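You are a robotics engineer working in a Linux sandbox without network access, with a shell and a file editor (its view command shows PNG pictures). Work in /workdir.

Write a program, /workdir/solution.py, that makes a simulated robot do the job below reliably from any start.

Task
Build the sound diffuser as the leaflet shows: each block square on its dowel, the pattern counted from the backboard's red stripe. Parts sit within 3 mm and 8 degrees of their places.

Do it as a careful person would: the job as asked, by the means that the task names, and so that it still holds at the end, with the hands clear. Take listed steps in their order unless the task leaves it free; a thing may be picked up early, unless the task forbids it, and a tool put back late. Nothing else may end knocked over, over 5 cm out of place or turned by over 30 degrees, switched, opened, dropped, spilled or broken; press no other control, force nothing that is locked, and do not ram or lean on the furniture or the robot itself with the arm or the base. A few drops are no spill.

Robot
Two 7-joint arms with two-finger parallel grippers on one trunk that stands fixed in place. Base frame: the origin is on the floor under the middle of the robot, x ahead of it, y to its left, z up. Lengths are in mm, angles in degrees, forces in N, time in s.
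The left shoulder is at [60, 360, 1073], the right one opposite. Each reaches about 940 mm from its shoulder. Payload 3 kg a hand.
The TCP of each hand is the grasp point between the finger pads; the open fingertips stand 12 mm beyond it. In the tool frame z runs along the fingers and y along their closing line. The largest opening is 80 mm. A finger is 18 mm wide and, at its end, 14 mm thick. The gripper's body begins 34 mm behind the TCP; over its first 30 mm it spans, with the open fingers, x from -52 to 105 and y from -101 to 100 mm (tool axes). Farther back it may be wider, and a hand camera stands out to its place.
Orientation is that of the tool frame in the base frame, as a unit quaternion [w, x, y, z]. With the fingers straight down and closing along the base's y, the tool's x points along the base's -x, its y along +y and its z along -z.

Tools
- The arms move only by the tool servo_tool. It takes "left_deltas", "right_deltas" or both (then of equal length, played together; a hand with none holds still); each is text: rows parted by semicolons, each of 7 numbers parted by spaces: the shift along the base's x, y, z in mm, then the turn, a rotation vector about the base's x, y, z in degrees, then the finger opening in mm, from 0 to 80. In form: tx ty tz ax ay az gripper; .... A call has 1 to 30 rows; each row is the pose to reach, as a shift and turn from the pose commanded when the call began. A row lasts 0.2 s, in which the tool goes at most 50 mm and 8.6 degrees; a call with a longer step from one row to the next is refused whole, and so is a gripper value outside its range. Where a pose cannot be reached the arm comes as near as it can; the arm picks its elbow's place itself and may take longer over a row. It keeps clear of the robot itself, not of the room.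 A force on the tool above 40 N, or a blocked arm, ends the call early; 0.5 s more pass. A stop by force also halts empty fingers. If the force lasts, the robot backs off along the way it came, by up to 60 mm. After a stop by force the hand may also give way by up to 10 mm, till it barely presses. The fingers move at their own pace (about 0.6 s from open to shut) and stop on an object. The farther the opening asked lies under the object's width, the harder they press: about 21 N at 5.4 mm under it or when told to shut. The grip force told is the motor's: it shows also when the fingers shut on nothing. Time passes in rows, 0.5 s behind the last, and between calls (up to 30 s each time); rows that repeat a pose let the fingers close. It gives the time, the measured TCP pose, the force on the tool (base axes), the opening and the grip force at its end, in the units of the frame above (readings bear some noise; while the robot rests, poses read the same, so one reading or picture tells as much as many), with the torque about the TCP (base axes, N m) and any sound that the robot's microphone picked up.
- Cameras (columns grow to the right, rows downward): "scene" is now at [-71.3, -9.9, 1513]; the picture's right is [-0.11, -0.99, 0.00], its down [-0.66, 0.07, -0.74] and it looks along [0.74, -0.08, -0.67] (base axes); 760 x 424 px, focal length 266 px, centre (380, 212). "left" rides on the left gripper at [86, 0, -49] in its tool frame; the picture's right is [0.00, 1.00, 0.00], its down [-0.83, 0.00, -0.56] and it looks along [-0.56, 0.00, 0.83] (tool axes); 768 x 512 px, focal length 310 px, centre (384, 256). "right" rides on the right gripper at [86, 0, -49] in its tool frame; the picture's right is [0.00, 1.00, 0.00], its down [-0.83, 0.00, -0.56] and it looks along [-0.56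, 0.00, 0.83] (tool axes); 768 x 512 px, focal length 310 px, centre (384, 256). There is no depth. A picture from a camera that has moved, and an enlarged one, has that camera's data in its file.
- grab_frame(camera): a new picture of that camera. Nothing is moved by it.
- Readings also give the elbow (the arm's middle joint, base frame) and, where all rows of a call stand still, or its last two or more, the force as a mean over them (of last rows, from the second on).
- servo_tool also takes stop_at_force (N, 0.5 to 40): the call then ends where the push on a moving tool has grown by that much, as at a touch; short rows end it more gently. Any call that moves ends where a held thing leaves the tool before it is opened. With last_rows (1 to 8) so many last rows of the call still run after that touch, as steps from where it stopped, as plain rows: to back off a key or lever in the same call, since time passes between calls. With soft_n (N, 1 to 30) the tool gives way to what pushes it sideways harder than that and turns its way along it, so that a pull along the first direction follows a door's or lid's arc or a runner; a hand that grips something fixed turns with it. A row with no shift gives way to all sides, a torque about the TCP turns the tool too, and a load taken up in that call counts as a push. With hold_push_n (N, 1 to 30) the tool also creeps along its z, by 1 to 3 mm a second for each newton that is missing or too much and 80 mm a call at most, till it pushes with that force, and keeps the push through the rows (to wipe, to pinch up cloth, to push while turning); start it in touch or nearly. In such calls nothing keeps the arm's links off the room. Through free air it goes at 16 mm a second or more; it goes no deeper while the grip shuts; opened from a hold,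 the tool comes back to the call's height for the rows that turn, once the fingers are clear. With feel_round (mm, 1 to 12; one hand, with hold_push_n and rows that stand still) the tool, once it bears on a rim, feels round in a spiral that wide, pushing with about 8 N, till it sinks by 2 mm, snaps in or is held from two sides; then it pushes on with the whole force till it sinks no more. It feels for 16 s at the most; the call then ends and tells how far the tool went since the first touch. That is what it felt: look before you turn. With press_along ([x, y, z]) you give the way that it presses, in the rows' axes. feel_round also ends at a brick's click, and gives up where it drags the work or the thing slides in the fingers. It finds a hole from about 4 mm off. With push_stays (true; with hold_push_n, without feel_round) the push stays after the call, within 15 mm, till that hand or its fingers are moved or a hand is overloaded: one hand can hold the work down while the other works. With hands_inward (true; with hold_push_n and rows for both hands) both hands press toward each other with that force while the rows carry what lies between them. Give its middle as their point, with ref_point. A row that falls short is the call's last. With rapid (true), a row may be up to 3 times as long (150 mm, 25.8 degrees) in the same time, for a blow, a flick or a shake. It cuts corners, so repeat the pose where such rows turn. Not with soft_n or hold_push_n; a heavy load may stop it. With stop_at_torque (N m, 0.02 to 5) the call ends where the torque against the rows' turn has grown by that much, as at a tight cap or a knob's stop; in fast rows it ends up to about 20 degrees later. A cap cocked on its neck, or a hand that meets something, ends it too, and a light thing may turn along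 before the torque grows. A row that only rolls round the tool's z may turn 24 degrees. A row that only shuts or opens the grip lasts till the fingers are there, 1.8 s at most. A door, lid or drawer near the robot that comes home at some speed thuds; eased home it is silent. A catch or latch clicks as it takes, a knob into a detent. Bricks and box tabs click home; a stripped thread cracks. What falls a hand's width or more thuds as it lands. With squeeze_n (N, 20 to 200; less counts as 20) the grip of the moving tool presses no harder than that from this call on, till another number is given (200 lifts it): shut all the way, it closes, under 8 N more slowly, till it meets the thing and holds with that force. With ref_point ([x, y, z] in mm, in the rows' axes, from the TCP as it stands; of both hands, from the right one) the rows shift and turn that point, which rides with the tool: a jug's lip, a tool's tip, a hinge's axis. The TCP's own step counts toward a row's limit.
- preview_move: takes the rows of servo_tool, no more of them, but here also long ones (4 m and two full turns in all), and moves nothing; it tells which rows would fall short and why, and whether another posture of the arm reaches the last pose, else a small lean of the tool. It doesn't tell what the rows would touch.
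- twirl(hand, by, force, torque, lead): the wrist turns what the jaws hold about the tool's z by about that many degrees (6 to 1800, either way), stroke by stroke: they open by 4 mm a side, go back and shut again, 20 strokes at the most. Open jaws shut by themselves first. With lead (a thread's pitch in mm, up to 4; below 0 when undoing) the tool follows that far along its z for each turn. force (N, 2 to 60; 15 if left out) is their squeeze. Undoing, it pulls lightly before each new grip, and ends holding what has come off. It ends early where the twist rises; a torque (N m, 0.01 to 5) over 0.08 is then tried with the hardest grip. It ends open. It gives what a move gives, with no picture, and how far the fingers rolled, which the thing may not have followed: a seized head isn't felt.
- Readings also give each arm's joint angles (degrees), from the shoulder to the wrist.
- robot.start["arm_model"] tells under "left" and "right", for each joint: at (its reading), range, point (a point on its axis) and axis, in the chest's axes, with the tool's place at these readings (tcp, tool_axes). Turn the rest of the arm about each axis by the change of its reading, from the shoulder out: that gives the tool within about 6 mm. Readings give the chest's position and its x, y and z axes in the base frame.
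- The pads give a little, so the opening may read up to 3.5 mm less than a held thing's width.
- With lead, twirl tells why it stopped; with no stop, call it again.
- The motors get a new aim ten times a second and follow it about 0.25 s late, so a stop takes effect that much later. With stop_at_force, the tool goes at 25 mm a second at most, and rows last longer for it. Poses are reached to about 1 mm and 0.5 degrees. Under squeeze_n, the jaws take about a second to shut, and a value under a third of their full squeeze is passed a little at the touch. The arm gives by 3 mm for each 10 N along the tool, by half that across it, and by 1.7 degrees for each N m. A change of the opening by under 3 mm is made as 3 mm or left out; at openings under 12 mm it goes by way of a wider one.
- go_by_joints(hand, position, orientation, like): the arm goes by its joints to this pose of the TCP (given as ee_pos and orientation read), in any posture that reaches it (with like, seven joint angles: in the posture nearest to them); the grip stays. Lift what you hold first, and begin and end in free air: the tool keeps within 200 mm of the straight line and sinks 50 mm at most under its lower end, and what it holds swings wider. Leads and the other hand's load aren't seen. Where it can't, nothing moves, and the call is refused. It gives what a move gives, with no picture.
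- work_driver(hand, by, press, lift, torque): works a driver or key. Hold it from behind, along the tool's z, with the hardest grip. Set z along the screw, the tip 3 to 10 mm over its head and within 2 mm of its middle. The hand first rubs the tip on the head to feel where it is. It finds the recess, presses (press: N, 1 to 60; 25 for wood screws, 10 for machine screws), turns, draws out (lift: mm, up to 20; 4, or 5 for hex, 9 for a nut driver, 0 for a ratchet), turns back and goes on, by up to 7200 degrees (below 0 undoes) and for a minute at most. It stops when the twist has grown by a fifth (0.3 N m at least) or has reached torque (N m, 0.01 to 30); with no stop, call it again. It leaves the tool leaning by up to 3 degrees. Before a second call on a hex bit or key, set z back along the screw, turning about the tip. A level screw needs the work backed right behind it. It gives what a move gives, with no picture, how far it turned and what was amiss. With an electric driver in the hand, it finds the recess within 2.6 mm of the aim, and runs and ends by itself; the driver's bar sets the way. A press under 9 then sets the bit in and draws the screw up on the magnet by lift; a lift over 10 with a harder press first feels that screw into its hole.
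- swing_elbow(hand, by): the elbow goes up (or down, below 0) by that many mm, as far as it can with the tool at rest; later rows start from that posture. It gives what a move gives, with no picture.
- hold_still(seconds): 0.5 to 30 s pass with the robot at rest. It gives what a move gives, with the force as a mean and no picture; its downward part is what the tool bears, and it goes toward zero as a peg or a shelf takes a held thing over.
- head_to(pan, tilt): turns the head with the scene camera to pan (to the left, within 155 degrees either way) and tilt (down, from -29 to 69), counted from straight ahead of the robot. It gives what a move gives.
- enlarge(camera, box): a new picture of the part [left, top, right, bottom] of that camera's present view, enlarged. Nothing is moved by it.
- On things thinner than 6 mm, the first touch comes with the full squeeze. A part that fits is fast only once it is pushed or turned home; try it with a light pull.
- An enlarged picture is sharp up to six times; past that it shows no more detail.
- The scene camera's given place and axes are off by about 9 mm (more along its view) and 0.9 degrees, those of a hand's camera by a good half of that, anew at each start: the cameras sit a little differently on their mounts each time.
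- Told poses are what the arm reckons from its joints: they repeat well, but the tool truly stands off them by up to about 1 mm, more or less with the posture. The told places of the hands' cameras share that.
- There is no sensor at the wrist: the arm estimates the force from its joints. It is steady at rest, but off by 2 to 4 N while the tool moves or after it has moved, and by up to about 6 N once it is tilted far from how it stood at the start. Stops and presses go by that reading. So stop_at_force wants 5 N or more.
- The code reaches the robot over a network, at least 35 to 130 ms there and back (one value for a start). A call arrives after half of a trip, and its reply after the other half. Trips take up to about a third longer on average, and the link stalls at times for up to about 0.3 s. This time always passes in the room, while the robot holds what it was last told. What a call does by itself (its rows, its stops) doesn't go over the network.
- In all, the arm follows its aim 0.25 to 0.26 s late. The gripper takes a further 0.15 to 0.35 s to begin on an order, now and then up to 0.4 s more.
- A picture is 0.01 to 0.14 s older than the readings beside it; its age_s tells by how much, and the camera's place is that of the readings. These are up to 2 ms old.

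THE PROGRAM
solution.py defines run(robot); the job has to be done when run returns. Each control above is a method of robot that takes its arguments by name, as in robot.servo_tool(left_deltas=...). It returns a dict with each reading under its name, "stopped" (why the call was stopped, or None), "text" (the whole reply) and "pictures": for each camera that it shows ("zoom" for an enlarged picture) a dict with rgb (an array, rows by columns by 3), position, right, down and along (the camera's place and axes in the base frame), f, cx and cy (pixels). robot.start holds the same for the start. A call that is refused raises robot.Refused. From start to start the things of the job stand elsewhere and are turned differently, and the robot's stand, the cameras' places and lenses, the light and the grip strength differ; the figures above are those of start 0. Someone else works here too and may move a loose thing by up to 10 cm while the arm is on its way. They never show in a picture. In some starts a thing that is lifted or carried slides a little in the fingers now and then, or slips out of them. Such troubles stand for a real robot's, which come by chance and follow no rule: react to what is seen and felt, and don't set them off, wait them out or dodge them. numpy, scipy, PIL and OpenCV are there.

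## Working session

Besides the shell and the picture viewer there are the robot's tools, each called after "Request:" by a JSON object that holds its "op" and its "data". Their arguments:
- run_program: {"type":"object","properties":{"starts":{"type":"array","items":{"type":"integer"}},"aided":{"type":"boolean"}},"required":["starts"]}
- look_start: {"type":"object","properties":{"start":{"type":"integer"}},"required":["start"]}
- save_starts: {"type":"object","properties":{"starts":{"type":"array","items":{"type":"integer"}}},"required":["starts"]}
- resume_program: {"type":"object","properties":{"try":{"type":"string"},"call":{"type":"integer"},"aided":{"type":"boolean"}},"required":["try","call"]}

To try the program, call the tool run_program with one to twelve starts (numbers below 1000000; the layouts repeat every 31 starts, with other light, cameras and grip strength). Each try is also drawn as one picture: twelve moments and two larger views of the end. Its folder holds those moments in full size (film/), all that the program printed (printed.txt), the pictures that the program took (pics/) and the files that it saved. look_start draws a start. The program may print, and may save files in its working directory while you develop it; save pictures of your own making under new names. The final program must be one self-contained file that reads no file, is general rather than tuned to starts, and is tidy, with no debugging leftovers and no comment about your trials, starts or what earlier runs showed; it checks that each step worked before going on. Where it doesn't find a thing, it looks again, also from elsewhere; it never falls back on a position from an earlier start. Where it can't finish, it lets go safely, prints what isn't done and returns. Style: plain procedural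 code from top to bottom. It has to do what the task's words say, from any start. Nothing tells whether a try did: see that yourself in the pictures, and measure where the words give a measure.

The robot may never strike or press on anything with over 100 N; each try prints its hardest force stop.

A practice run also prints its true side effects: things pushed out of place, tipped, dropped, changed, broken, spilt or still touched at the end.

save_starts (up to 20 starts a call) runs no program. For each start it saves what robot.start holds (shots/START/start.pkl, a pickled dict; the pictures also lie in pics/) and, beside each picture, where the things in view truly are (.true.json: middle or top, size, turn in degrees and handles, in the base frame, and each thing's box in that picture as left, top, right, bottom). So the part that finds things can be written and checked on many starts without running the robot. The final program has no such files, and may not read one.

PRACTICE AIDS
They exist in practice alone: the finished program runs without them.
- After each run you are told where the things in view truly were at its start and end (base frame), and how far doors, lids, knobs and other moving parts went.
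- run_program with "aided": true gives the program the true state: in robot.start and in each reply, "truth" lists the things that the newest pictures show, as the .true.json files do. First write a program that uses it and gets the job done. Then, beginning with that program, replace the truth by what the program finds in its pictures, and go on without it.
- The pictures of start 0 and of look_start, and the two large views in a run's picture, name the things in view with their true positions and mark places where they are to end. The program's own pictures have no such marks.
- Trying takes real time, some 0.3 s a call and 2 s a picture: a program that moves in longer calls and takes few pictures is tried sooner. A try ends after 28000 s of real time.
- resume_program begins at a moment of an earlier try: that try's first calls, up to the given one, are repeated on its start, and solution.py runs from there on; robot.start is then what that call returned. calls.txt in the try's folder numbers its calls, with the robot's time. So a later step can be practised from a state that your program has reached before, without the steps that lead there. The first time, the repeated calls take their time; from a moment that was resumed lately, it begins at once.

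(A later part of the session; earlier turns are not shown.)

Request:
{"op": "run_program", "data": {"starts": [206,207,208,209,210,211,213,214,215,218,219,220]}}

```text
start 206: the program ran to its end; ended at 986 s after 523 calls; force stops 0; side effects: none; picture: runs/020_start206/film.png
truly, at the start (base frame, mm): dowel backboard middle [743.0, -20.0, 756.0], turned -90.0 degrees; low block middle [808.0, 138.0, 755.0], turned -84.0 degrees; low block middle [704.0, 221.0, 764.0], turned -90.0 degrees; low block middle [594.0, -154.0, 755.0], turned -9.0 degrees; low block middle [704.0, -339.0, 764.0], turned -94.0 degrees; short block middle [789.0, 397.0, 767.0], turned -13.0 degrees; short block middle [704.0, 299.0, 776.0], turned -91.0 degrees; short block middle [718.0, -457.0, 767.0], turned -66.0 degrees; short block middle [704.0, -261.0, 776.0], turned -93.0 degrees; medium block middle [782.0, 299.0, 789.0], turned -86.0 degrees; medium block middle [912.0, 79.0, 780.0], turned -51.0 degrees; medium block middle [782.0, -261.0, 789.0], turned -86.0 degrees; medium block middle [917.0, -101.0, 780.0], turned 157.0 degrees; tall block middle [766.0, 236.0, 801.0], turned 81.0 degrees; tall block middle [604.0, 195.0, 801.0], turned 8.0 degrees; tall block middle [782.0, -339.0, 801.0], turned -85.0 degrees
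truly, at the end (base frame, mm): dowel backboard middle [741.0, -22.0, 756.0], turned -90.0 degrees; low block middle [775.0, 46.0, 773.0], turned -1.0 degrees; low block middle [729.0, 1.0, 773.0], turned 0.0 degrees; low block middle [819.0, -91.0, 773.0], turned 90.0 degrees; low block middle [683.0, -44.0, 773.0], turned -91.0 degrees; short block middle [684.0, 47.0, 785.0], turned 0.0 degrees; short block middle [728.0, -90.0, 785.0], turned -91.0 degrees; short block middle [820.0, 0.0, 785.0], turned 90.0 degrees; short block middle [774.0, -45.0, 785.0], turned -1.0 degrees; medium block middle [729.0, 46.0, 798.0], turned -1.0 degrees; medium block middle [775.0, 1.0, 798.0], turned -90.0 degrees; medium block middle [820.0, -46.0, 798.0], turned -90.0 degrees; medium block middle [682.0, -90.0, 798.0], turned -91.0 degrees; tall block middle [820.0, 46.0, 810.0], turned 180.0 degrees; tall block middle [683.0, 1.0, 810.0], turned -1.0 degrees; tall block middle [728.0, -45.0, 810.0], turned -1.0 degrees
Trouble: the medium block is not where it was
The diffuser is built.

start 207: the program ran to its end; ended at 820 s after 445 calls; force stops 0; side effects: none; picture: runs/020_start207/film.png
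truly, at the start (base frame, mm): dowel backboard middle [780.0, -43.0, 756.0], turned -92.0 degrees; low block middle [615.0, 158.0, 764.0], turned 8.0 degrees; low block middle [704.0, 171.0, 764.0], turned -90.0 degrees; low block middle [722.0, -486.0, 755.0], turned -52.0 degrees; low block middle [704.0, -389.0, 764.0], turned -94.0 degrees; short block middle [863.0, 158.0, 776.0], turned 0.0 degrees; short block middle [704.0, 249.0, 776.0], turned -91.0 degrees; short block middle [868.0, -316.0, 776.0], turned -44.0 degrees; short block middle [704.0, -311.0, 776.0], turned -93.0 degrees; medium block middle [782.0, 249.0, 789.0], turned -86.0 degrees; medium block middle [862.0, 350.0, 780.0], turned -4.0 degrees; medium block middle [782.0, -311.0, 789.0], turned -86.0 degrees; medium block middle [765.0, -199.0, 780.0], turned 123.0 degrees; tall block middle [774.0, 160.0, 801.0], turned 107.0 degrees; tall block middle [726.0, 380.0, 792.0], turned 148.0 degrees; tall block middle [782.0, -389.0, 801.0], turned -85.0 degrees
truly, at the end (base frame, mm): dowel backboard middle [781.0, -42.0, 756.0], turned -92.0 degrees; low block middle [816.0, 25.0, 773.0], turned 88.0 degrees; low block middle [721.0, -63.0, 773.0], turned 177.0 degrees; low block middle [856.0, -113.0, 773.0], turned -92.0 degrees; low block middle [768.0, -19.0, 773.0], turned 178.0 degrees; short block middle [766.0, -110.0, 785.0], turned -2.0 degrees; short block middle [725.0, 29.0, 785.0], turned 88.0 degrees; short block middle [860.0, -22.0, 785.0], turned -92.0 degrees; medium block middle [771.0, 27.0, 798.0], turned -2.0 degrees; medium block middle [720.0, -108.0, 798.0], turned -2.0 degrees; medium block middle [814.0, -20.0, 798.0], turned 88.0 degrees; medium block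 middle [858.0, -68.0, 798.0], turned 88.0 degrees; tall block middle [861.0, 24.0, 810.0], turned 88.0 degrees; tall block middle [767.0, -64.0, 810.0], turned 178.0 degrees; tall block middle [811.0, -112.0, 810.0], turned -92.0 degrees; tall block middle [723.0, -17.0, 810.0], turned 178.0 degrees
The diffuser is built.

start 208: the program ran to its end; ended at 1012 s after 539 calls; force stops 0; side effects: none; picture: runs/020_start208/film.png
truly, at the start (base frame, mm): dowel backboard middle [748.0, 78.0, 756.0], turned -164.0 degrees; low block middle [944.0, 361.0, 755.0], turned 50.0 degrees; low block middle [704.0, 271.0, 764.0], turned -90.0 degrees; low block middle [630.0, -184.0, 764.0], turned 6.0 degrees; low block middle [704.0, -289.0, 764.0], turned -94.0 degrees; short block middle [617.0, 313.0, 776.0], turned -176.0 degrees; short block middle [704.0, 349.0, 776.0], turned -91.0 degrees; short block middle [737.0, -394.0, 767.0], turned 118.0 degrees; short block middle [704.0, -211.0, 776.0], turned -93.0 degrees; medium block middle [782.0, 349.0, 789.0], turned -86.0 degrees; medium block middle [923.0, 121.0, 780.0], turned 45.0 degrees; medium block middle [782.0, -211.0, 789.0], turned -86.0 degrees; medium block middle [835.0, -99.0, 780.0], turned -4.0 degrees; tall block middle [765.0, 287.0, 801.0], turned 103.0 degrees; tall block middle [778.0, 460.0, 792.0], turned -100.0 degrees; tall block middle [769.0, -310.0, 801.0], turned -11.0 degrees
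truly, at the end (base frame, mm): dowel backboard middle [748.0, 78.0, 756.0], turned -164.0 degrees; low block middle [766.0, 96.0, 773.0], turned -74.0 degrees; low block middle [822.0, 65.0, 773.0], turned 15.0 degrees; low block middle [703.0, -16.0, 773.0], turned 106.0 degrees; short block middle [798.0, 153.0, 785.0], turned -164.0 degrees; short block middle [678.0, 72.0, 785.0], turned -165.0 degrees; short block middle [734.0, 40.0, 785.0], turned -165.0 degrees; short block middle [791.0, 9.0, 785.0], turned -165.0 degrees; medium block middle [779.0, 53.0, 798.0], turned -74.0 degrees; medium block middle [810.0, 109.0, 798.0], turned 16.0 degrees; medium block middle [747.0, -4.0, 798.0], turned -75.0 degrees; medium block middle [666.0, 116.0, 798.0], turned 106.0 degrees; tall block middle [834.0, 21.0, 810.0], turned -165.0 degrees; tall block middle [754.0, 141.0, 810.0], turned -165.0 degrees; tall block middle [722.0, 84.0, 810.0], turned -74.0 degrees; tall block middle [690.0, 28.0, 810.0], turned 15.0 degrees
Trouble: the short block is not where it was
The diffuser is built.

start 209: the program ran to its end; ended at 989 s after 547 calls; force stops 0; side effects: none; picture: runs/020_start209/film.png
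truly, at the start (base frame, mm): dowel backboard middle [785.0, 168.0, 756.0], turned 96.0 degrees; low block middle [602.0, 350.0, 764.0], turned 6.0 degrees; low block middle [706.0, 368.0, 764.0], turned -89.0 degrees; low block middle [604.0, 16.0, 755.0], turned 141.0 degrees; low block middle [704.0, -189.0, 764.0], turned -94.0 degrees; short block middle [596.0, 243.0, 767.0], turned -131.0 degrees; short block middle [705.0, 446.0, 776.0], turned -91.0 degrees; short block middle [687.0, -280.0, 767.0], turned -124.0 degrees; short block middle [704.0, -111.0, 776.0], turned -93.0 degrees; medium block middle [783.0, 447.0, 789.0], turned -86.0 degrees; medium block middle [629.0, 457.0, 789.0], turned -91.0 degrees; medium block middle [782.0, -111.0, 789.0], turned -86.0 degrees; medium block middle [632.0, -164.0, 789.0], turned -54.0 degrees; tall block middle [784.0, 369.0, 801.0], turned -90.0 degrees; tall block middle [829.0, 586.0, 792.0], turned -68.0 degrees; tall block middle [786.0, -214.0, 801.0], turned 75.0 degrees
truly, at the end (base frame, mm): dowel backboard middle [785.0, 168.0, 756.0], turned 96.0 degrees; low block middle [700.0, 228.0, 773.0], turned -174.0 degrees; low block middle [760.0, 97.0, 773.0], turned -84.0 degrees; short block middle [851.0, 106.0, 785.0], turned -84.0 degrees; short block middle [791.0, 238.0, 785.0], turned -174.0 degrees; short block middle [710.0, 137.0, 785.0], turned 6.0 degrees; short block middle [751.0, 187.0, 785.0], turned 6.0 degrees; medium block middle [836.0, 242.0, 798.0], turned 6.0 degrees; medium block middle [805.0, 102.0, 798.0], turned -84.0 degrees; medium block middle [755.0, 142.0, 798.0], turned -84.0 degrees; medium block middle [705.0, 183.0, 798.0], turned 96.0 degrees; tall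 block middle [846.0, 152.0, 810.0], turned -85.0 degrees; tall block middle [746.0, 233.0, 810.0], turned -174.0 degrees; tall block middle [714.0, 92.0, 810.0], turned 6.0 degrees; tall block middle [796.0, 192.0, 810.0], turned -84.0 degrees
Trouble: the right arm was stopped: stopped in row 3 (right hand): the held thing left the tool; the commanded pose is now the measured one
Trouble: the right arm was stopped: stopped in row 3 (right hand): the held thing left the tool; the commanded pose is now the measured one
The diffuser is built.

start 210: the program ran to its end; ended at 945 s after 491 calls; force stops 0; side effects: none; picture: runs/020_start210/film.png
truly, at the start (base frame, mm): dowel backboard middle [759.0, 17.0, 756.0], turned -96.0 degrees; low block middle [839.0, 376.0, 755.0], turned 76.0 degrees; low block middle [704.0, 221.0, 764.0], turned -90.0 degrees; low block middle [788.0, -159.0, 755.0], turned -175.0 degrees; low block middle [697.0, -333.0, 764.0], turned -91.0 degrees; short block middle [567.0, 270.0, 772.0], turned -88.0 degrees; short block middle [704.0, 299.0, 776.0], turned -91.0 degrees; short block middle [883.0, -329.0, 776.0], turned -143.0 degrees; short block middle [644.0, -270.0, 776.0], turned 180.0 degrees; medium block middle [782.0, 299.0, 789.0], turned -86.0 degrees; medium block middle [944.0, 344.0, 780.0], turned 17.0 degrees; medium block middle [770.0, -250.0, 789.0], turned -83.0 degrees; medium block middle [742.0, -437.0, 780.0], turned 140.0 degrees; tall block middle [782.0, 221.0, 801.0], turned -91.0 degrees; tall block middle [935.0, 254.0, 792.0], turned -130.0 degrees; tall block middle [775.0, -328.0, 801.0], turned -82.0 degrees
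truly, at the end (base frame, mm): dowel backboard middle [759.0, 17.0, 756.0], turned -97.0 degrees; low block middle [698.0, 1.0, 773.0], turned -7.0 degrees; low block middle [800.0, 80.0, 773.0], turned -97.0 degrees; low block middle [828.0, -60.0, 773.0], turned -97.0 degrees; short block middle [839.0, 30.0, 785.0], turned 83.0 degrees; short block middle [788.0, -9.0, 785.0], turned -97.0 degrees; short block middle [737.0, -49.0, 785.0], turned -97.0 degrees; short block middle [709.0, 92.0, 785.0], turned -98.0 degrees; medium block middle [794.0, 35.0, 798.0], turned -7.0 degrees; medium block middle [693.0, -44.0, 798.0], turned -7.0 degrees; medium block middle [754.0, 86.0, 798.0], turned -7.0 degrees; medium block middle [833.0, -15.0, 798.0], turned -96.0 degrees; tall block middle [703.0, 46.0, 810.0], turned -97.0 degrees; tall block middle [845.0, 75.0, 810.0], turned -97.0 degrees; tall block middle [783.0, -55.0, 810.0], turned -7.0 degrees; tall block middle [743.0, -4.0, 810.0], turned -97.0 degrees
The diffuser is built.

start 211: the program ran to its end; ended at 1056 s after 562 calls; force stops 0; side effects: none; picture: runs/020_start211/film.png
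truly, at the start (base frame, mm): dowel backboard middle [769.0, -66.0, 756.0], turned -86.0 degrees; low block middle [676.0, 92.0, 755.0], turned -98.0 degrees; low block middle [704.0, 171.0, 764.0], turned -90.0 degrees; low block middle [823.0, -219.0, 755.0], turned -12.0 degrees; low block middle [713.0, -390.0, 764.0], turned 16.0 degrees; short block middle [855.0, 185.0, 776.0], turned 125.0 degrees; short block middle [704.0, 249.0, 776.0], turned -91.0 degrees; short block middle [599.0, -109.0, 767.0], turned -54.0 degrees; short block middle [681.0, -314.0, 776.0], turned -18.0 degrees; medium block middle [775.0, 261.0, 789.0], turned 24.0 degrees; medium block middle [614.0, 349.0, 762.0], turned -173.0 degrees; medium block middle [782.0, -311.0, 789.0], turned -86.0 degrees; medium block middle [904.0, -493.0, 775.0], turned -167.0 degrees; tall block middle [782.0, 171.0, 801.0], turned -91.0 degrees; tall block middle [829.0, 343.0, 762.0], turned -60.0 degrees; tall block middle [782.0, -389.0, 801.0], turned -85.0 degrees
truly, at the end (base frame, mm): dowel backboard middle [768.0, -68.0, 756.0], turned -86.0 degrees; low block middle [851.0, -130.0, 773.0], turned -176.0 degrees; low block middle [754.0, -46.0, 773.0], turned -86.0 degrees; low block middle [711.0, -95.0, 773.0], turned -176.0 degrees; low block middle [796.0, 2.0, 773.0], turned -86.0 degrees; short block middle [705.0, -4.0, 785.0], turned 94.0 degrees; short block middle [760.0, -137.0, 785.0], turned 94.0 degrees; short block middle [845.0, -39.0, 785.0], turned 5.0 degrees; short block middle [802.0, -89.0, 785.0], turned -176.0 degrees; medium block middle [799.0, -43.0, 798.0], turned -86.0 degrees; medium block middle [751.0, 0.0, 798.0], turned 94.0 degrees; medium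 block middle [848.0, -85.0, 798.0], turned -85.0 degrees; medium block middle [714.0, -140.0, 798.0], turned -86.0 degrees; tall block middle [841.0, 6.0, 810.0], turned -176.0 degrees; tall block middle [708.0, -50.0, 810.0], turned -86.0 degrees; tall block middle [757.0, -91.0, 810.0], turned 5.0 degrees
Trouble: the tall block has its hole at the other end
The diffuser is built.

start 213: the program ran to its end; ended at 930 s after 499 calls; force stops 0; side effects: none; picture: runs/020_start213/film.png
truly, at the start (base frame, mm): dowel backboard middle [753.0, 84.0, 756.0], turned -111.0 degrees; low block middle [727.0, 299.0, 755.0], turned 91.0 degrees; low block middle [704.0, 371.0, 764.0], turned -90.0 degrees; low block middle [639.0, -354.0, 755.0], turned 34.0 degrees; low block middle [702.0, -192.0, 764.0], turned -92.0 degrees; short block middle [913.0, 263.0, 767.0], turned 73.0 degrees; short block middle [704.0, 449.0, 776.0], turned -91.0 degrees; short block middle [718.0, -303.0, 767.0], turned -94.0 degrees; short block middle [698.0, -114.0, 776.0], turned -91.0 degrees; medium block middle [782.0, 449.0, 789.0], turned -86.0 degrees; medium block middle [829.0, 260.0, 780.0], turned 96.0 degrees; medium block middle [776.0, -111.0, 789.0], turned -83.0 degrees; medium block middle [945.0, -170.0, 780.0], turned -69.0 degrees; tall block middle [782.0, 371.0, 801.0], turned -91.0 degrees; tall block middle [838.0, 563.0, 792.0], turned 138.0 degrees; tall block middle [764.0, -174.0, 801.0], turned -99.0 degrees
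truly, at the end (base frame, mm): dowel backboard middle [754.0, 85.0, 756.0], turned -111.0 degrees; low block middle [809.0, 137.0, 773.0], turned -21.0 degrees; low block middle [750.0, 112.0, 773.0], turned -111.0 degrees; low block middle [801.0, -7.0, 773.0], turned -21.0 degrees; low block middle [691.0, 86.0, 773.0], turned -112.0 degrees; short block middle [717.0, 26.0, 785.0], turned 69.0 degrees; short block middle [835.0, 78.0, 785.0], turned -111.0 degrees; short block middle [724.0, 170.0, 785.0], turned 69.0 degrees; short block middle [776.0, 52.0, 785.0], turned -111.0 degrees; medium block middle [793.0, 95.0, 798.0], turned -22.0 degrees; medium block middle [819.0, 36.0, 798.0], turned -22.0 degrees; medium block middle [767.0, 154.0, 798.0], turned -22.0 degrees; medium block middle [674.0, 43.0, 798.0], turned -112.0 degrees; tall block middle [852.0, 121.0, 810.0], turned -111.0 degrees; tall block middle [760.0, 10.0, 810.0], turned 68.0 degrees; tall block middle [708.0, 128.0, 810.0], turned -111.0 degrees
Trouble: the medium block is not where it was
The diffuser is built.

start 214: the program ran to its end; ended at 1044 s after 566 calls; force stops 0; side effects: none; picture: runs/020_start214/film.png
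truly, at the start (base frame, mm): dowel backboard middle [758.0, 48.0, 756.0], turned -86.0 degrees; low block middle [633.0, 194.0, 755.0], turned -89.0 degrees; low block middle [714.0, 264.0, 764.0], turned 147.0 degrees; low block middle [595.0, -114.0, 755.0], turned 62.0 degrees; low block middle [704.0, -289.0, 764.0], turned -94.0 degrees; short block middle [733.0, 195.0, 767.0], turned -2.0 degrees; short block middle [704.0, 349.0, 776.0], turned -91.0 degrees; short block middle [771.0, -107.0, 767.0], turned -39.0 degrees; short block middle [686.0, -194.0, 776.0], turned -170.0 degrees; medium block middle [785.0, 357.0, 789.0], turned -26.0 degrees; medium block middle [889.0, 348.0, 789.0], turned -21.0 degrees; medium block middle [782.0, -211.0, 789.0], turned -86.0 degrees; medium block middle [944.0, -226.0, 780.0], turned 12.0 degrees; tall block middle [782.0, 271.0, 801.0], turned -91.0 degrees; tall block middle [929.0, 85.0, 792.0], turned 70.0 degrees; tall block middle [776.0, -278.0, 801.0], turned 167.0 degrees
truly, at the end (base frame, mm): dowel backboard middle [759.0, 48.0, 756.0], turned -87.0 degrees; low block middle [787.0, 118.0, 773.0], turned -176.0 degrees; low block middle [744.0, 70.0, 773.0], turned 3.0 degrees; low block middle [841.0, -16.0, 773.0], turned 94.0 degrees; low block middle [702.0, 21.0, 773.0], turned -87.0 degrees; short block middle [835.0, 75.0, 785.0], turned -87.0 degrees; short block middle [793.0, 27.0, 785.0], turned -86.0 degrees; short block middle [750.0, -22.0, 785.0], turned 4.0 degrees; short block middle [696.0, 113.0, 785.0], turned -176.0 degrees; medium block middle [839.0, 29.0, 798.0], turned 4.0 degrees; medium block middle [790.0, 72.0, 798.0], turned -87.0 degrees; medium block middle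 [742.0, 115.0, 798.0], turned 3.0 degrees; medium block middle [705.0, -24.0, 798.0], turned 3.0 degrees; tall block middle [699.0, 67.0, 810.0], turned -86.0 degrees; tall block middle [833.0, 121.0, 810.0], turned 94.0 degrees; tall block middle [796.0, -19.0, 810.0], turned 93.0 degrees
Trouble: the left arm was stopped: stopped in row 4 (left hand): the held thing left the tool; the commanded pose is now the measured one
Trouble: the left arm was stopped: stopped in row 3 (left hand): the held thing left the tool; the commanded pose is now the measured one
Trouble: the right arm was stopped: stopped in row 4 (right hand): the held thing left the tool; the commanded pose is now the measured one
The diffuser is built.

start 215: the program ran to its end; ended at 1234 s after 651 calls; force stops 0; side effects: none; picture: runs/020_start215/film.png
truly, at the start (base frame, mm): dowel backboard middle [769.0, 58.0, 756.0], turned 7.0 degrees; low block middle [898.0, 369.0, 763.0], turned 37.0 degrees; low block middle [704.0, 271.0, 764.0], turned -90.0 degrees; low block middle [587.0, -305.0, 763.0], turned 132.0 degrees; low block middle [704.0, -289.0, 764.0], turned -94.0 degrees; short block middle [608.0, 113.0, 767.0], turned 151.0 degrees; short block middle [704.0, 349.0, 776.0], turned -91.0 degrees; short block middle [682.0, -107.0, 767.0], turned 164.0 degrees; short block middle [684.0, -226.0, 776.0], turned 16.0 degrees; medium block middle [782.0, 349.0, 789.0], turned -86.0 degrees; medium block middle [922.0, 298.0, 780.0], turned -70.0 degrees; medium block middle [782.0, -211.0, 789.0], turned -86.0 degrees; medium block middle [782.0, -113.0, 780.0], turned -148.0 degrees; tall block middle [782.0, 271.0, 801.0], turned -91.0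 degrees; tall block middle [922.0, 156.0, 792.0], turned -177.0 degrees; tall block middle [782.0, -289.0, 801.0], turned -85.0 degrees
truly, at the end (base frame, mm): dowel backboard middle [771.0, 56.0, 756.0], turned 5.0 degrees; low block middle [832.0, 140.0, 773.0], turned -175.0 degrees; low block middle [799.0, 0.0, 773.0], turned 96.0 degrees; low block middle [700.0, 82.0, 773.0], turned -85.0 degrees; short block middle [840.0, 49.0, 785.0], turned 95.0 degrees; short block middle [791.0, 91.0, 785.0], turned -175.0 degrees; short block middle [741.0, 132.0, 785.0], turned 95.0 degrees; short block middle [708.0, -9.0, 785.0], turned 95.0 degrees; medium block middle [787.0, 136.0, 798.0], turned -85.0 degrees; medium block middle [746.0, 86.0, 798.0], turned -85.0 degrees; medium block middle [845.0, 4.0, 798.0], turned 5.0 degrees; medium block middle [704.0, 37.0, 798.0], turned -85.0 degrees; tall block middle [836.0, 95.0, 810.0], turned 6.0 degrees; tall block middle [753.0, -5.0, 810.0], turned -175.0 degrees; tall block middle [696.0, 128.0, 810.0], turned 95.0 degrees; tall block middle [795.0, 45.0, 810.0], turned -85.0 degrees
Trouble: the left arm cannot reach [907. 382. 841.]
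Trouble: the left arm was stopped: stopped in row 10 (left hand): the held thing left the tool; the commanded pose is now the measured one
Trouble: the right arm was stopped: stopped in row 9 (right hand): the held thing left the tool; the commanded pose is now the measured one
Trouble: the right arm was stopped: stopped in row 3 (right hand): the held thing left the tool; the commanded pose is now the measured one
The diffuser is built.

start 218: the program ran to its end; ended at 858 s after 462 calls; force stops 0; side effects: none; picture: runs/020_start218/film.png
truly, at the start (base frame, mm): dowel backboard middle [762.0, 6.0, 756.0], turned -95.0 degrees; low block middle [666.0, 187.0, 755.0], turned -131.0 degrees; low block middle [704.0, 271.0, 764.0], turned -90.0 degrees; low block middle [705.0, -389.0, 755.0], turned 112.0 degrees; low block middle [697.0, -288.0, 764.0], turned -94.0 degrees; short block middle [834.0, 176.0, 767.0], turned 97.0 degrees; short block middle [704.0, 349.0, 776.0], turned -91.0 degrees; short block middle [570.0, -283.0, 773.0], turned -72.0 degrees; short block middle [659.0, -188.0, 776.0], turned -14.0 degrees; medium block middle [782.0, 349.0, 789.0], turned -86.0 degrees; medium block middle [756.0, 161.0, 780.0], turned 19.0 degrees; medium block middle [762.0, -206.0, 789.0], turned 17.0 degrees; medium block middle [860.0, -252.0, 789.0], turned 128.0 degrees; tall block middle [782.0, 271.0, 801.0], turned -91.0 degrees; tall block middle [596.0, 303.0, 801.0], turned -76.0 degrees; tall block middle [775.0, -288.0, 801.0], turned -85.0 degrees
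truly, at the end (base frame, mm): dowel backboard middle [763.0, 6.0, 756.0], turned -95.0 degrees; low block middle [802.0, 71.0, 773.0], turned 175.0 degrees; low block middle [703.0, -11.0, 773.0], turned 175.0 degrees; low block middle [835.0, -69.0, 773.0], turned 85.0 degrees; low block middle [752.0, 30.0, 773.0], turned -5.0 degrees; short block middle [843.0, 21.0, 785.0], turned 175.0 degrees; short block middle [744.0, -61.0, 785.0], turned 84.0 degrees; short block middle [711.0, 79.0, 785.0], turned -5.0 degrees; medium block middle [756.0, 75.0, 798.0], turned -5.0 degrees; medium block middle [798.0, 26.0, 798.0], turned 84.0 degrees; medium block middle [838.0, -24.0, 798.0], turned 85.0 degrees; medium block middle [698.0, -57.0, 798.0], turned 84.0 degrees; tall block middle [748.0, -16.0, 810.0], turned -95.0 degrees; tall block middle [707.0, 34.0, 810.0], turned -95.0 degrees; tall block middle [789.0, -65.0, 810.0], turned -95.0 degrees; tall block middle [847.0, 67.0, 810.0], turned -95.0 degrees
The diffuser is built.

start 219: the program ran to its end; ended at 964 s after 518 calls; force stops 0; side effects: none; picture: runs/020_start219/film.png
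truly, at the start (base frame, mm): dowel backboard middle [768.0, 127.0, 756.0], turned -22.0 degrees; low block middle [637.0, 542.0, 755.0], turned 80.0 degrees; low block middle [704.0, 321.0, 764.0], turned -90.0 degrees; low block middle [886.0, -171.0, 764.0], turned -8.0 degrees; low block middle [717.0, -244.0, 764.0], turned -164.0 degrees; short block middle [578.0, 149.0, 767.0], turned -167.0 degrees; short block middle [704.0, 399.0, 776.0], turned -91.0 degrees; short block middle [648.0, -71.0, 767.0], turned 146.0 degrees; short block middle [704.0, -161.0, 776.0], turned -93.0 degrees; medium block middle [785.0, 381.0, 789.0], turned 176.0 degrees; medium block middle [934.0, 469.0, 780.0], turned 174.0 degrees; medium block middle [782.0, -161.0, 789.0], turned -86.0 degrees; medium block middle [726.0, -79.0, 780.0], turned 118.0 degrees; tall block middle [782.0, 321.0, 801.0], turned -91.0 degrees; tall block middle [785.0, 490.0, 792.0], turned 84.0 degrees; tall block middle [782.0, -239.0, 801.0], turned -85.0 degrees
truly, at the end (base frame, mm): dowel backboard middle [767.0, 133.0, 756.0], turned -22.0 degrees; low block middle [859.0, 180.0, 773.0], turned 67.0 degrees; low block middle [741.0, 130.0, 773.0], turned -112.0 degrees; low block middle [716.0, 189.0, 773.0], turned 68.0 degrees; low block middle [766.0, 71.0, 773.0], turned 159.0 degrees; short block middle [800.0, 155.0, 785.0], turned -113.0 degrees; short block middle [825.0, 95.0, 785.0], turned -112.0 degrees; short block middle [775.0, 215.0, 785.0], turned -112.0 degrees; short block middle [681.0, 105.0, 785.0], turned -112.0 degrees; medium block middle [817.0, 197.0, 798.0], turned -112.0 degrees; medium block middle [758.0, 173.0, 798.0], turned -22.0 degrees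; medium block middle [699.0, 147.0, 798.0], turned -112.0 degrees; medium block middle [808.0, 53.0, 798.0], turned 157.0 degrees; tall block middle [723.0, 88.0, 810.0], turned -22.0 degrees; tall block middle [842.0, 138.0, 810.0], turned 68.0 degrees; tall block middle [733.0, 232.0, 810.0], turned -22.0 degrees
Trouble: the medium block has slid too far in the fingers
The diffuser is built.

start 220: the program ran to its end; ended at 1305 s after 690 calls; force stops 0; side effects: none; picture: runs/020_start220/film.png
truly, at the start (base frame, mm): dowel backboard middle [743.0, -20.0, 756.0], turned -90.0 degrees; low block middle [625.0, 259.0, 764.0], turned -10.0 degrees; low block middle [702.0, 232.0, 764.0], turned -91.0 degrees; low block middle [745.0, -172.0, 755.0], turned 101.0 degrees; low block middle [704.0, -339.0, 764.0], turned -94.0 degrees; short block middle [903.0, 65.0, 767.0], turned 105.0 degrees; short block middle [720.0, 295.0, 776.0], turned -1.0 degrees; short block middle [675.0, -447.0, 767.0], turned 24.0 degrees; short block middle [704.0, -261.0, 776.0], turned -93.0 degrees; medium block middle [781.0, 309.0, 789.0], turned -87.0 degrees; medium block middle [778.0, 138.0, 780.0], turned -67.0 degrees; medium block middle [782.0, -261.0, 789.0], turned -86.0 degrees; medium block middle [935.0, -308.0, 780.0], turned 26.0 degrees; tall block middle [780.0, 231.0, 801.0], turned -92.0 degrees; tall block middle [948.0, 322.0, 792.0], turned -128.0 degrees; tall block middle [784.0, -321.0, 801.0], turned 5.0 degrees
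truly, at the end (base frame, mm): dowel backboard middle [739.0, -21.0, 756.0], turned -90.0 degrees; low block middle [818.0, -90.0, 773.0], turned -90.0 degrees; low block middle [772.0, 47.0, 773.0], turned -90.0 degrees; low block middle [681.0, -43.0, 773.0], turned -90.0 degrees; low block middle [727.0, 2.0, 773.0], turned -1.0 degrees; short block middle [818.0, 2.0, 785.0], turned -90.0 degrees; short block middle [681.0, 48.0, 785.0], turned -90.0 degrees; short block middle [726.0, -89.0, 785.0], turned 0.0 degrees; short block middle [772.0, -44.0, 785.0], turned 0.0 degrees; medium block middle [772.0, 2.0, 798.0], turned -1.0 degrees; medium block middle [681.0, -89.0, 798.0], turned 179.0 degrees; medium block middle [817.0, -44.0, 798.0], turned 0.0 degrees; medium block middle [727.0, 48.0, 798.0], turned 0.0 degrees; tall block middle [818.0, 47.0, 810.0], turned 0.0 degrees; tall block middle [1002.0, 384.0, 762.0], turned -2.0 degrees; tall block middle [726.0, -44.0, 810.0], turned 90.0 degrees
Trouble: the spot for the short block was not free
Trouble: the left arm was stopped: stopped in row 4 (left hand): the held thing left the tool; the commanded pose is now the measured one
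Trouble: the left arm was stopped: stopped in row 7 (left hand): the held thing left the tool; the commanded pose is now the measured one
Trouble: no tall block can be brought to its dowel
Trouble: no tall block can be brought to its dowel
Trouble: no tall block can be brought to its dowel
Trouble: no tall block can be brought to its dowel
Trouble: no tall block can be brought to its dowel
Trouble: no tall block can be brought to its dowel
Trouble: no tall block can be brought to its dowel
Not done: these dowels (row from the stripe, column) have no block: [(0, 1)]
```

```bash
cd /workdir && ls && cmp solution.py solution_clean_v4.py && wc -l solution.py && ls runs | tail -20 && ls runs/020_start220 runs/020_start219
```

```text
__pycache__
base.py
build.sh
dev.py
held_cands.pkl
held_cands0.pkl
mk_slip.sh
ov.py
pics
reach.py
runs
shots
solution.py
solution_clean_v4.py
src
src_v1
src_v2
src_v3
start0
stats.py
stats2.py
summ.py
t1.py
t_acc.py
t_cal.py
t_col.py
t_drag.py
t_flat.py
t_h.py
t_held.py
t_held2.py
t_hole.py
t_ik.py
t_l2.py
t_l3.py
t_leaf.py
t_plan.py
t_rel.py
t_seat.py
t_sel.py
t_sel2.py
t_sel3.py
t_slip.py
t_tmp.py
1663 solution.py
019_start199
019_start200
019_start201
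019_start202
019_start203
019_start204
019_start205
019_start217
020_start206
020_start207
020_start208
020_start209
020_start210
020_start211
020_start213
020_start214
020_start215
020_start218
020_start219
020_start220
runs/020_start219:
calls.txt
film
film.png
pics
printed.txt
solution.py

runs/020_start220:
calls.txt
film
film.png
pics
printed.txt
solution.py
```

View /workdir/runs/020_start220/film.png

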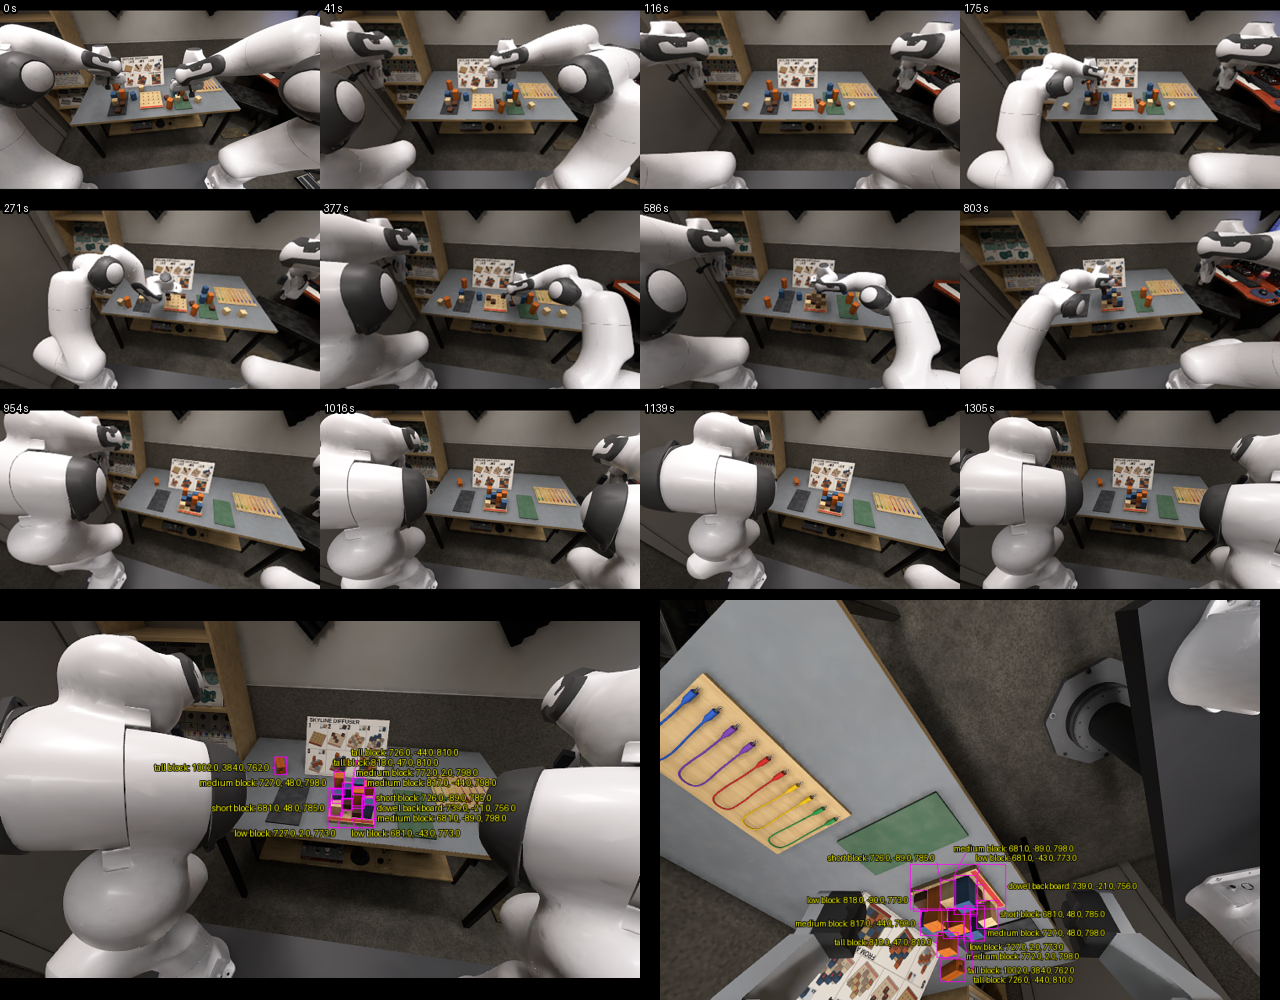

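```bash
cd /workdir && cat runs/020_start220/printed.txt; ls runs/020_start220/film; ls runs/020_start220/pics | wc -l; ls runs/020_start220/pics | tail -8
```

```text
Trouble: the spot for the short block was not free
Trouble: the left arm was stopped: stopped in row 4 (left hand): the held thing left the tool; the commanded pose is now the measured one
Trouble: the left arm was stopped: stopped in row 7 (left hand): the held thing left the tool; the commanded pose is now the measured one
Trouble: no tall block can be brought to its dowel
Trouble: no tall block can be brought to its dowel
Trouble: no tall block can be brought to its dowel
Trouble: no tall block can be brought to its dowel
Trouble: no tall block can be brought to its dowel
Trouble: no tall block can be brought to its dowel
Trouble: no tall block can be brought to its dowel
Not done: these dowels (row from the stripe, column) have no block: [(0, 1)]
00_0s.png
01_41s.png
02_116s.png
03_175s.png
04_271s.png
05_377s.png
06_586s.png
07_803s.png
08_954s.png
09_1016s.png
10_1139s.png
11_1305s.png
488
733_right.json
733_right.png
735_right.json
735_right.png
737_right.json
737_right.png
739_right.json
739_right.png
```

View /workdir/runs/020_start214/film.png

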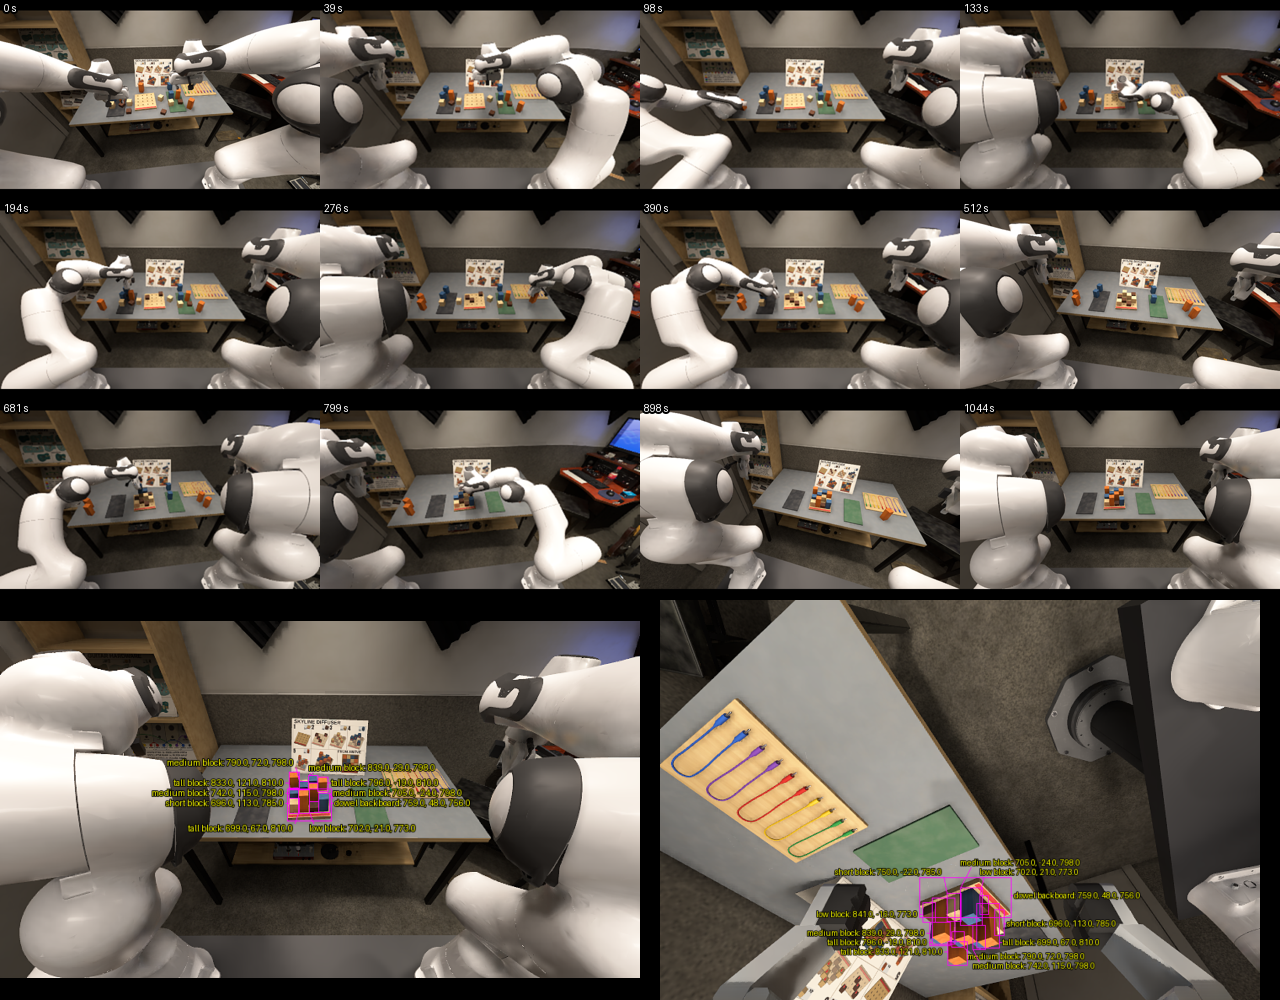

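```bash
cd /workdir && for s in 206 207 208 209 210 211 213 214 215 218 219; do echo "== $s"; cat runs/020_start$s/printed.txt; ls runs/020_start$s/pics | tail -4 | tr '\n' ' '; echo; done; tail -5 runs/020_start214/calls.txt | cut -c1-200
```

```text
== 206
Trouble: the medium block is not where it was
The diffuser is built.
569_right.json 569_right.png 571_right.json 571_right.png 
== 207
The diffuser is built.
488_right.json 488_right.png 490_right.json 490_right.png 
== 208
Trouble: the short block is not where it was
The diffuser is built.
585_right.json 585_right.png 587_right.json 587_right.png 
== 209
Trouble: the right arm was stopped: stopped in row 3 (right hand): the held thing left the tool; the commanded pose is now the measured one
Trouble: the right arm was stopped: stopped in row 3 (right hand): the held thing left the tool; the commanded pose is now the measured one
The diffuser is built.
593_right.json 593_right.png 595_right.json 595_right.png 
== 210
The diffuser is built.
536_right.json 536_right.png 538_right.json 538_right.png 
== 211
Trouble: the tall block has its hole at the other end
The diffuser is built.
610_right.json 610_right.png 612_right.json 612_right.png 
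== 213
Trouble: the medium block is not where it was
The diffuser is built.
542_right.json 542_right.png 544_right.json 544_right.png 
== 214
Trouble: the left arm was stopped: stopped in row 4 (left hand): the held thing left the tool; the commanded pose is now the measured one
Trouble: the left arm was stopped: stopped in row 3 (left hand): the held thing left the tool; the commanded pose is now the measured one
Trouble: the right arm was stopped: stopped in row 4 (right hand): the held thing left the tool; the commanded pose is now the measured one
The diffuser is built.
612_right.json 612_right.png 614_right.json 614_right.png 
== 215
Trouble: the left arm cannot reach [907. 382. 841.]
Trouble: the left arm was stopped: stopped in row 10 (left hand): the held thing left the tool; the commanded pose is now the measured one
Trouble: the right arm was stopped: stopped in row 9 (right hand): the held thing left the tool; the commanded pose is now the measured one
Trouble: the right arm was stopped: stopped in row 3 (right hand): the held thing left the tool; the commanded pose is now the measured one
The diffuser is built.
697_right.json 697_right.png 699_right.json 699_right.png 
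== 218
The diffuser is built.
505_right.json 505_right.png 508_right.json 508_right.png 
== 219
Trouble: the medium block has slid too far in the fingers
The diffuser is built.
562_right.json 562_right.png 564_right.json 564_right.png 
562 1034.8 s servo_tool
563 1034.9 s grab_frame
564 1038.4 s servo_tool
565 1038.5 s grab_frame
566 1043.6 s servo_tool
```

```bash
cd /workdir && ls runs/020_start214/pics | head -30 | tr '\n' ' '; echo; ls runs/020_start214/pics | tail -14 | tr '\n' ' '; echo; cat runs/020_start214/pics/614_right.json; echo; sed -n 1,60p dev.py; wc -l src/*.py
```

```text
000_left.json 000_left.png 000_right.json 000_right.png 000_scene.json 000_scene.png 005_scene.json 005_scene.png 006_zoom.json 006_zoom.png 007_zoom.json 007_zoom.png 008_zoom.json 008_zoom.png 009_zoom.json 009_zoom.png 011_left.json 011_left.png 014_left.json 014_left.png 016_left.json 016_left.png 019_left.json 019_left.png 021_left.json 021_left.png 025_right.json 025_right.png 028_right.json 028_right.png 
600_left.json 600_left.png 602_left.json 602_left.png 606_right.json 606_right.png 608_right.json 608_right.png 610_right.json 610_right.png 612_right.json 612_right.png 614_right.json 614_right.png 
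{"position": [864.7, -282.1, 1108.1], "right": [-0.0045, -1.0, 0.0012], "down": [-1.0, 0.0045, 0.0069], "along": [-0.0069, -0.0011, -1.0], "f": 309.9, "cx": 384.0, "cy": 256.0, "age_s": 0.046}
import pickle,time,sys,glob,os
for p in sorted(glob.glob('/workdir/src/p[0-9]*.py')): exec(compile(open(p).read(),p,'exec'))
np.set_printoptions(precision=2,suppress=True,linewidth=170)
def init(st):
    state.clear()
    state.update(tool={}, joints={}, gap={}, squeeze={}, opening={h: 80.0 for h in SIDE}, chest=np.array(st["chest position"], float),
                 arms={h: {k: np.array(v, float) for k, v in m.items()} for h, m in st["arm_model"].items()},cast={},mount={c:np.eye(4) for c in ['scene',*SIDE]},tool_from_camera={})
    note(st)
    for h in SIDE:
        p=st['pictures'][h]; t=np.eye(4); t[:3]=np.column_stack([p['right'],p['down'],p['along'],p['position']]); state['tool_from_camera'][h]=inverse(t)@state['tool'][h]
PAL=np.array([[110,110,110],[30,50,110],[120,210,240],[220,110,30],[0,120,255],[60,0,255],[60,160,60],[0,0,0]],np.uint8)
def draw(view,items,im=None):
    if im is None: im=np.clip(255*(view['sharp'][...,::-1]/255)**.7,0,255).astype(np.uint8).copy()
    for f,half,col in items:
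        w,e,b,n,s,d=outline(view,f[None],half,40)
        for p in s[d>5][::2]:
            if abs(p).max()<3000: cv2.circle(im,(int(p[0]*8),int(p[1]*8)),4,col,-1,cv2.LINE_AA,3)
    return im
def sheet(ims,cols,name='/workdir/pics/a.png',size=(768,512)):
    ims=[cv2.resize(i,size,interpolation=cv2.INTER_AREA) if i.shape[1::-1]!=size else i for i in ims]
    while len(ims)%cols: ims.append(ims[0]*0)
    cv2.imwrite(name,np.vstack([np.hstack(ims[i:i+cols]) for i in range(0,len(ims),cols)]))
def compare(blocks,T,verbose=True):
    worst=0
    for t in T:
        if 'block' not in t['name']: continue
        c=[b for b in blocks if NAME[b['colour']]==t['name'].split()[0]]
        if not c: print('MISSING',t['name'],t['centre']); continue
        b=min(c,key=lambda b:np.linalg.norm(b['frame'][:3,3]-t['centre'])); d=b['frame'][:3,3]-t['centre']
        tilt=np.degrees(np.arccos(abs(b['frame'][2,2]))); dy=(heading_of(b['frame'][:3,0])-t['yaw']+45)%90-45 if t['tilt']<30 else 0
        bad=np.abs(d).max()>3 or abs(tilt-t['tilt'])>3 or abs(dy)>3
        worst=max(worst,np.abs(d).max())
        if verbose or bad: print('BAD' if bad else '   ',t['name'][:5],t['centre'],d.round(1),'tilt',round(tilt,1),t['tilt'],'dyaw',round(dy,1))
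    return worst
import json,copy
_S={}
def snaps(run):
    if run not in _S: _S[run]=pickle.load(open(f'/workdir/runs/{run}/snaps.pkl','rb'))
    return _S[run]
_G={}
def load(run,n,restore=True):
    """restore state at picture n and give the view + truth"""
    s=snaps(run)[n]
    if restore:
        if not _G: _G.update({c:make_grips(c) for c in STEPS})
        state.clear(); state.update(copy.deepcopy(s['state'])); state['grips']=_G
    else: state['gap']=dict(s['state']['gap'])
    fn=[x for x in sorted(glob.glob(f'/workdir/runs/{run}/pics/*.png'),key=lambda x:int(os.path.basename(x).split('_')[0])) if not os.path.basename(x).startswith('000_')][n-1:]
    pic=dict(s['pic'],rgb=cv2.imread(fn[0])[...,::-1])
    return make_view(s['cam'],pic),s['truth']
def bright(view,g=0.6):
    im=view['sharp'][...,::-1]/np.percentile(view['sharp'],97)
    return np.clip(255*np.clip(im,0,1)**g,0,255).astype(np.uint8).copy()
def dots(im,found,col=(0,255,0)):
    for p in found[3]: cv2.circle(im,(int(p[0]*8),int(p[1]*8)),12,col,-1,cv2.LINE_AA,3)
    return im
def survey_state(run,i):
    """state after the i-th survey of a run"""
    S=snaps(run); n=sorted(-k for k in S if k<0)[i]
    if not _G: _G.update({c:make_grips(c) for c in STEPS})
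   87 src/p1_geom.py
   72 src/p2_arm.py
   48 src/p3_move.py
  262 src/p4_see.py
  378 src/p5_find.py
   66 src/p6_leaflet.py
  331 src/p7_plan.py
  248 src/p8_work.py
  171 src/p9_run.py
   40 src/t_collect.py
   12 src/t_inject.py
   75 src/t_log.py
 1790 total
```

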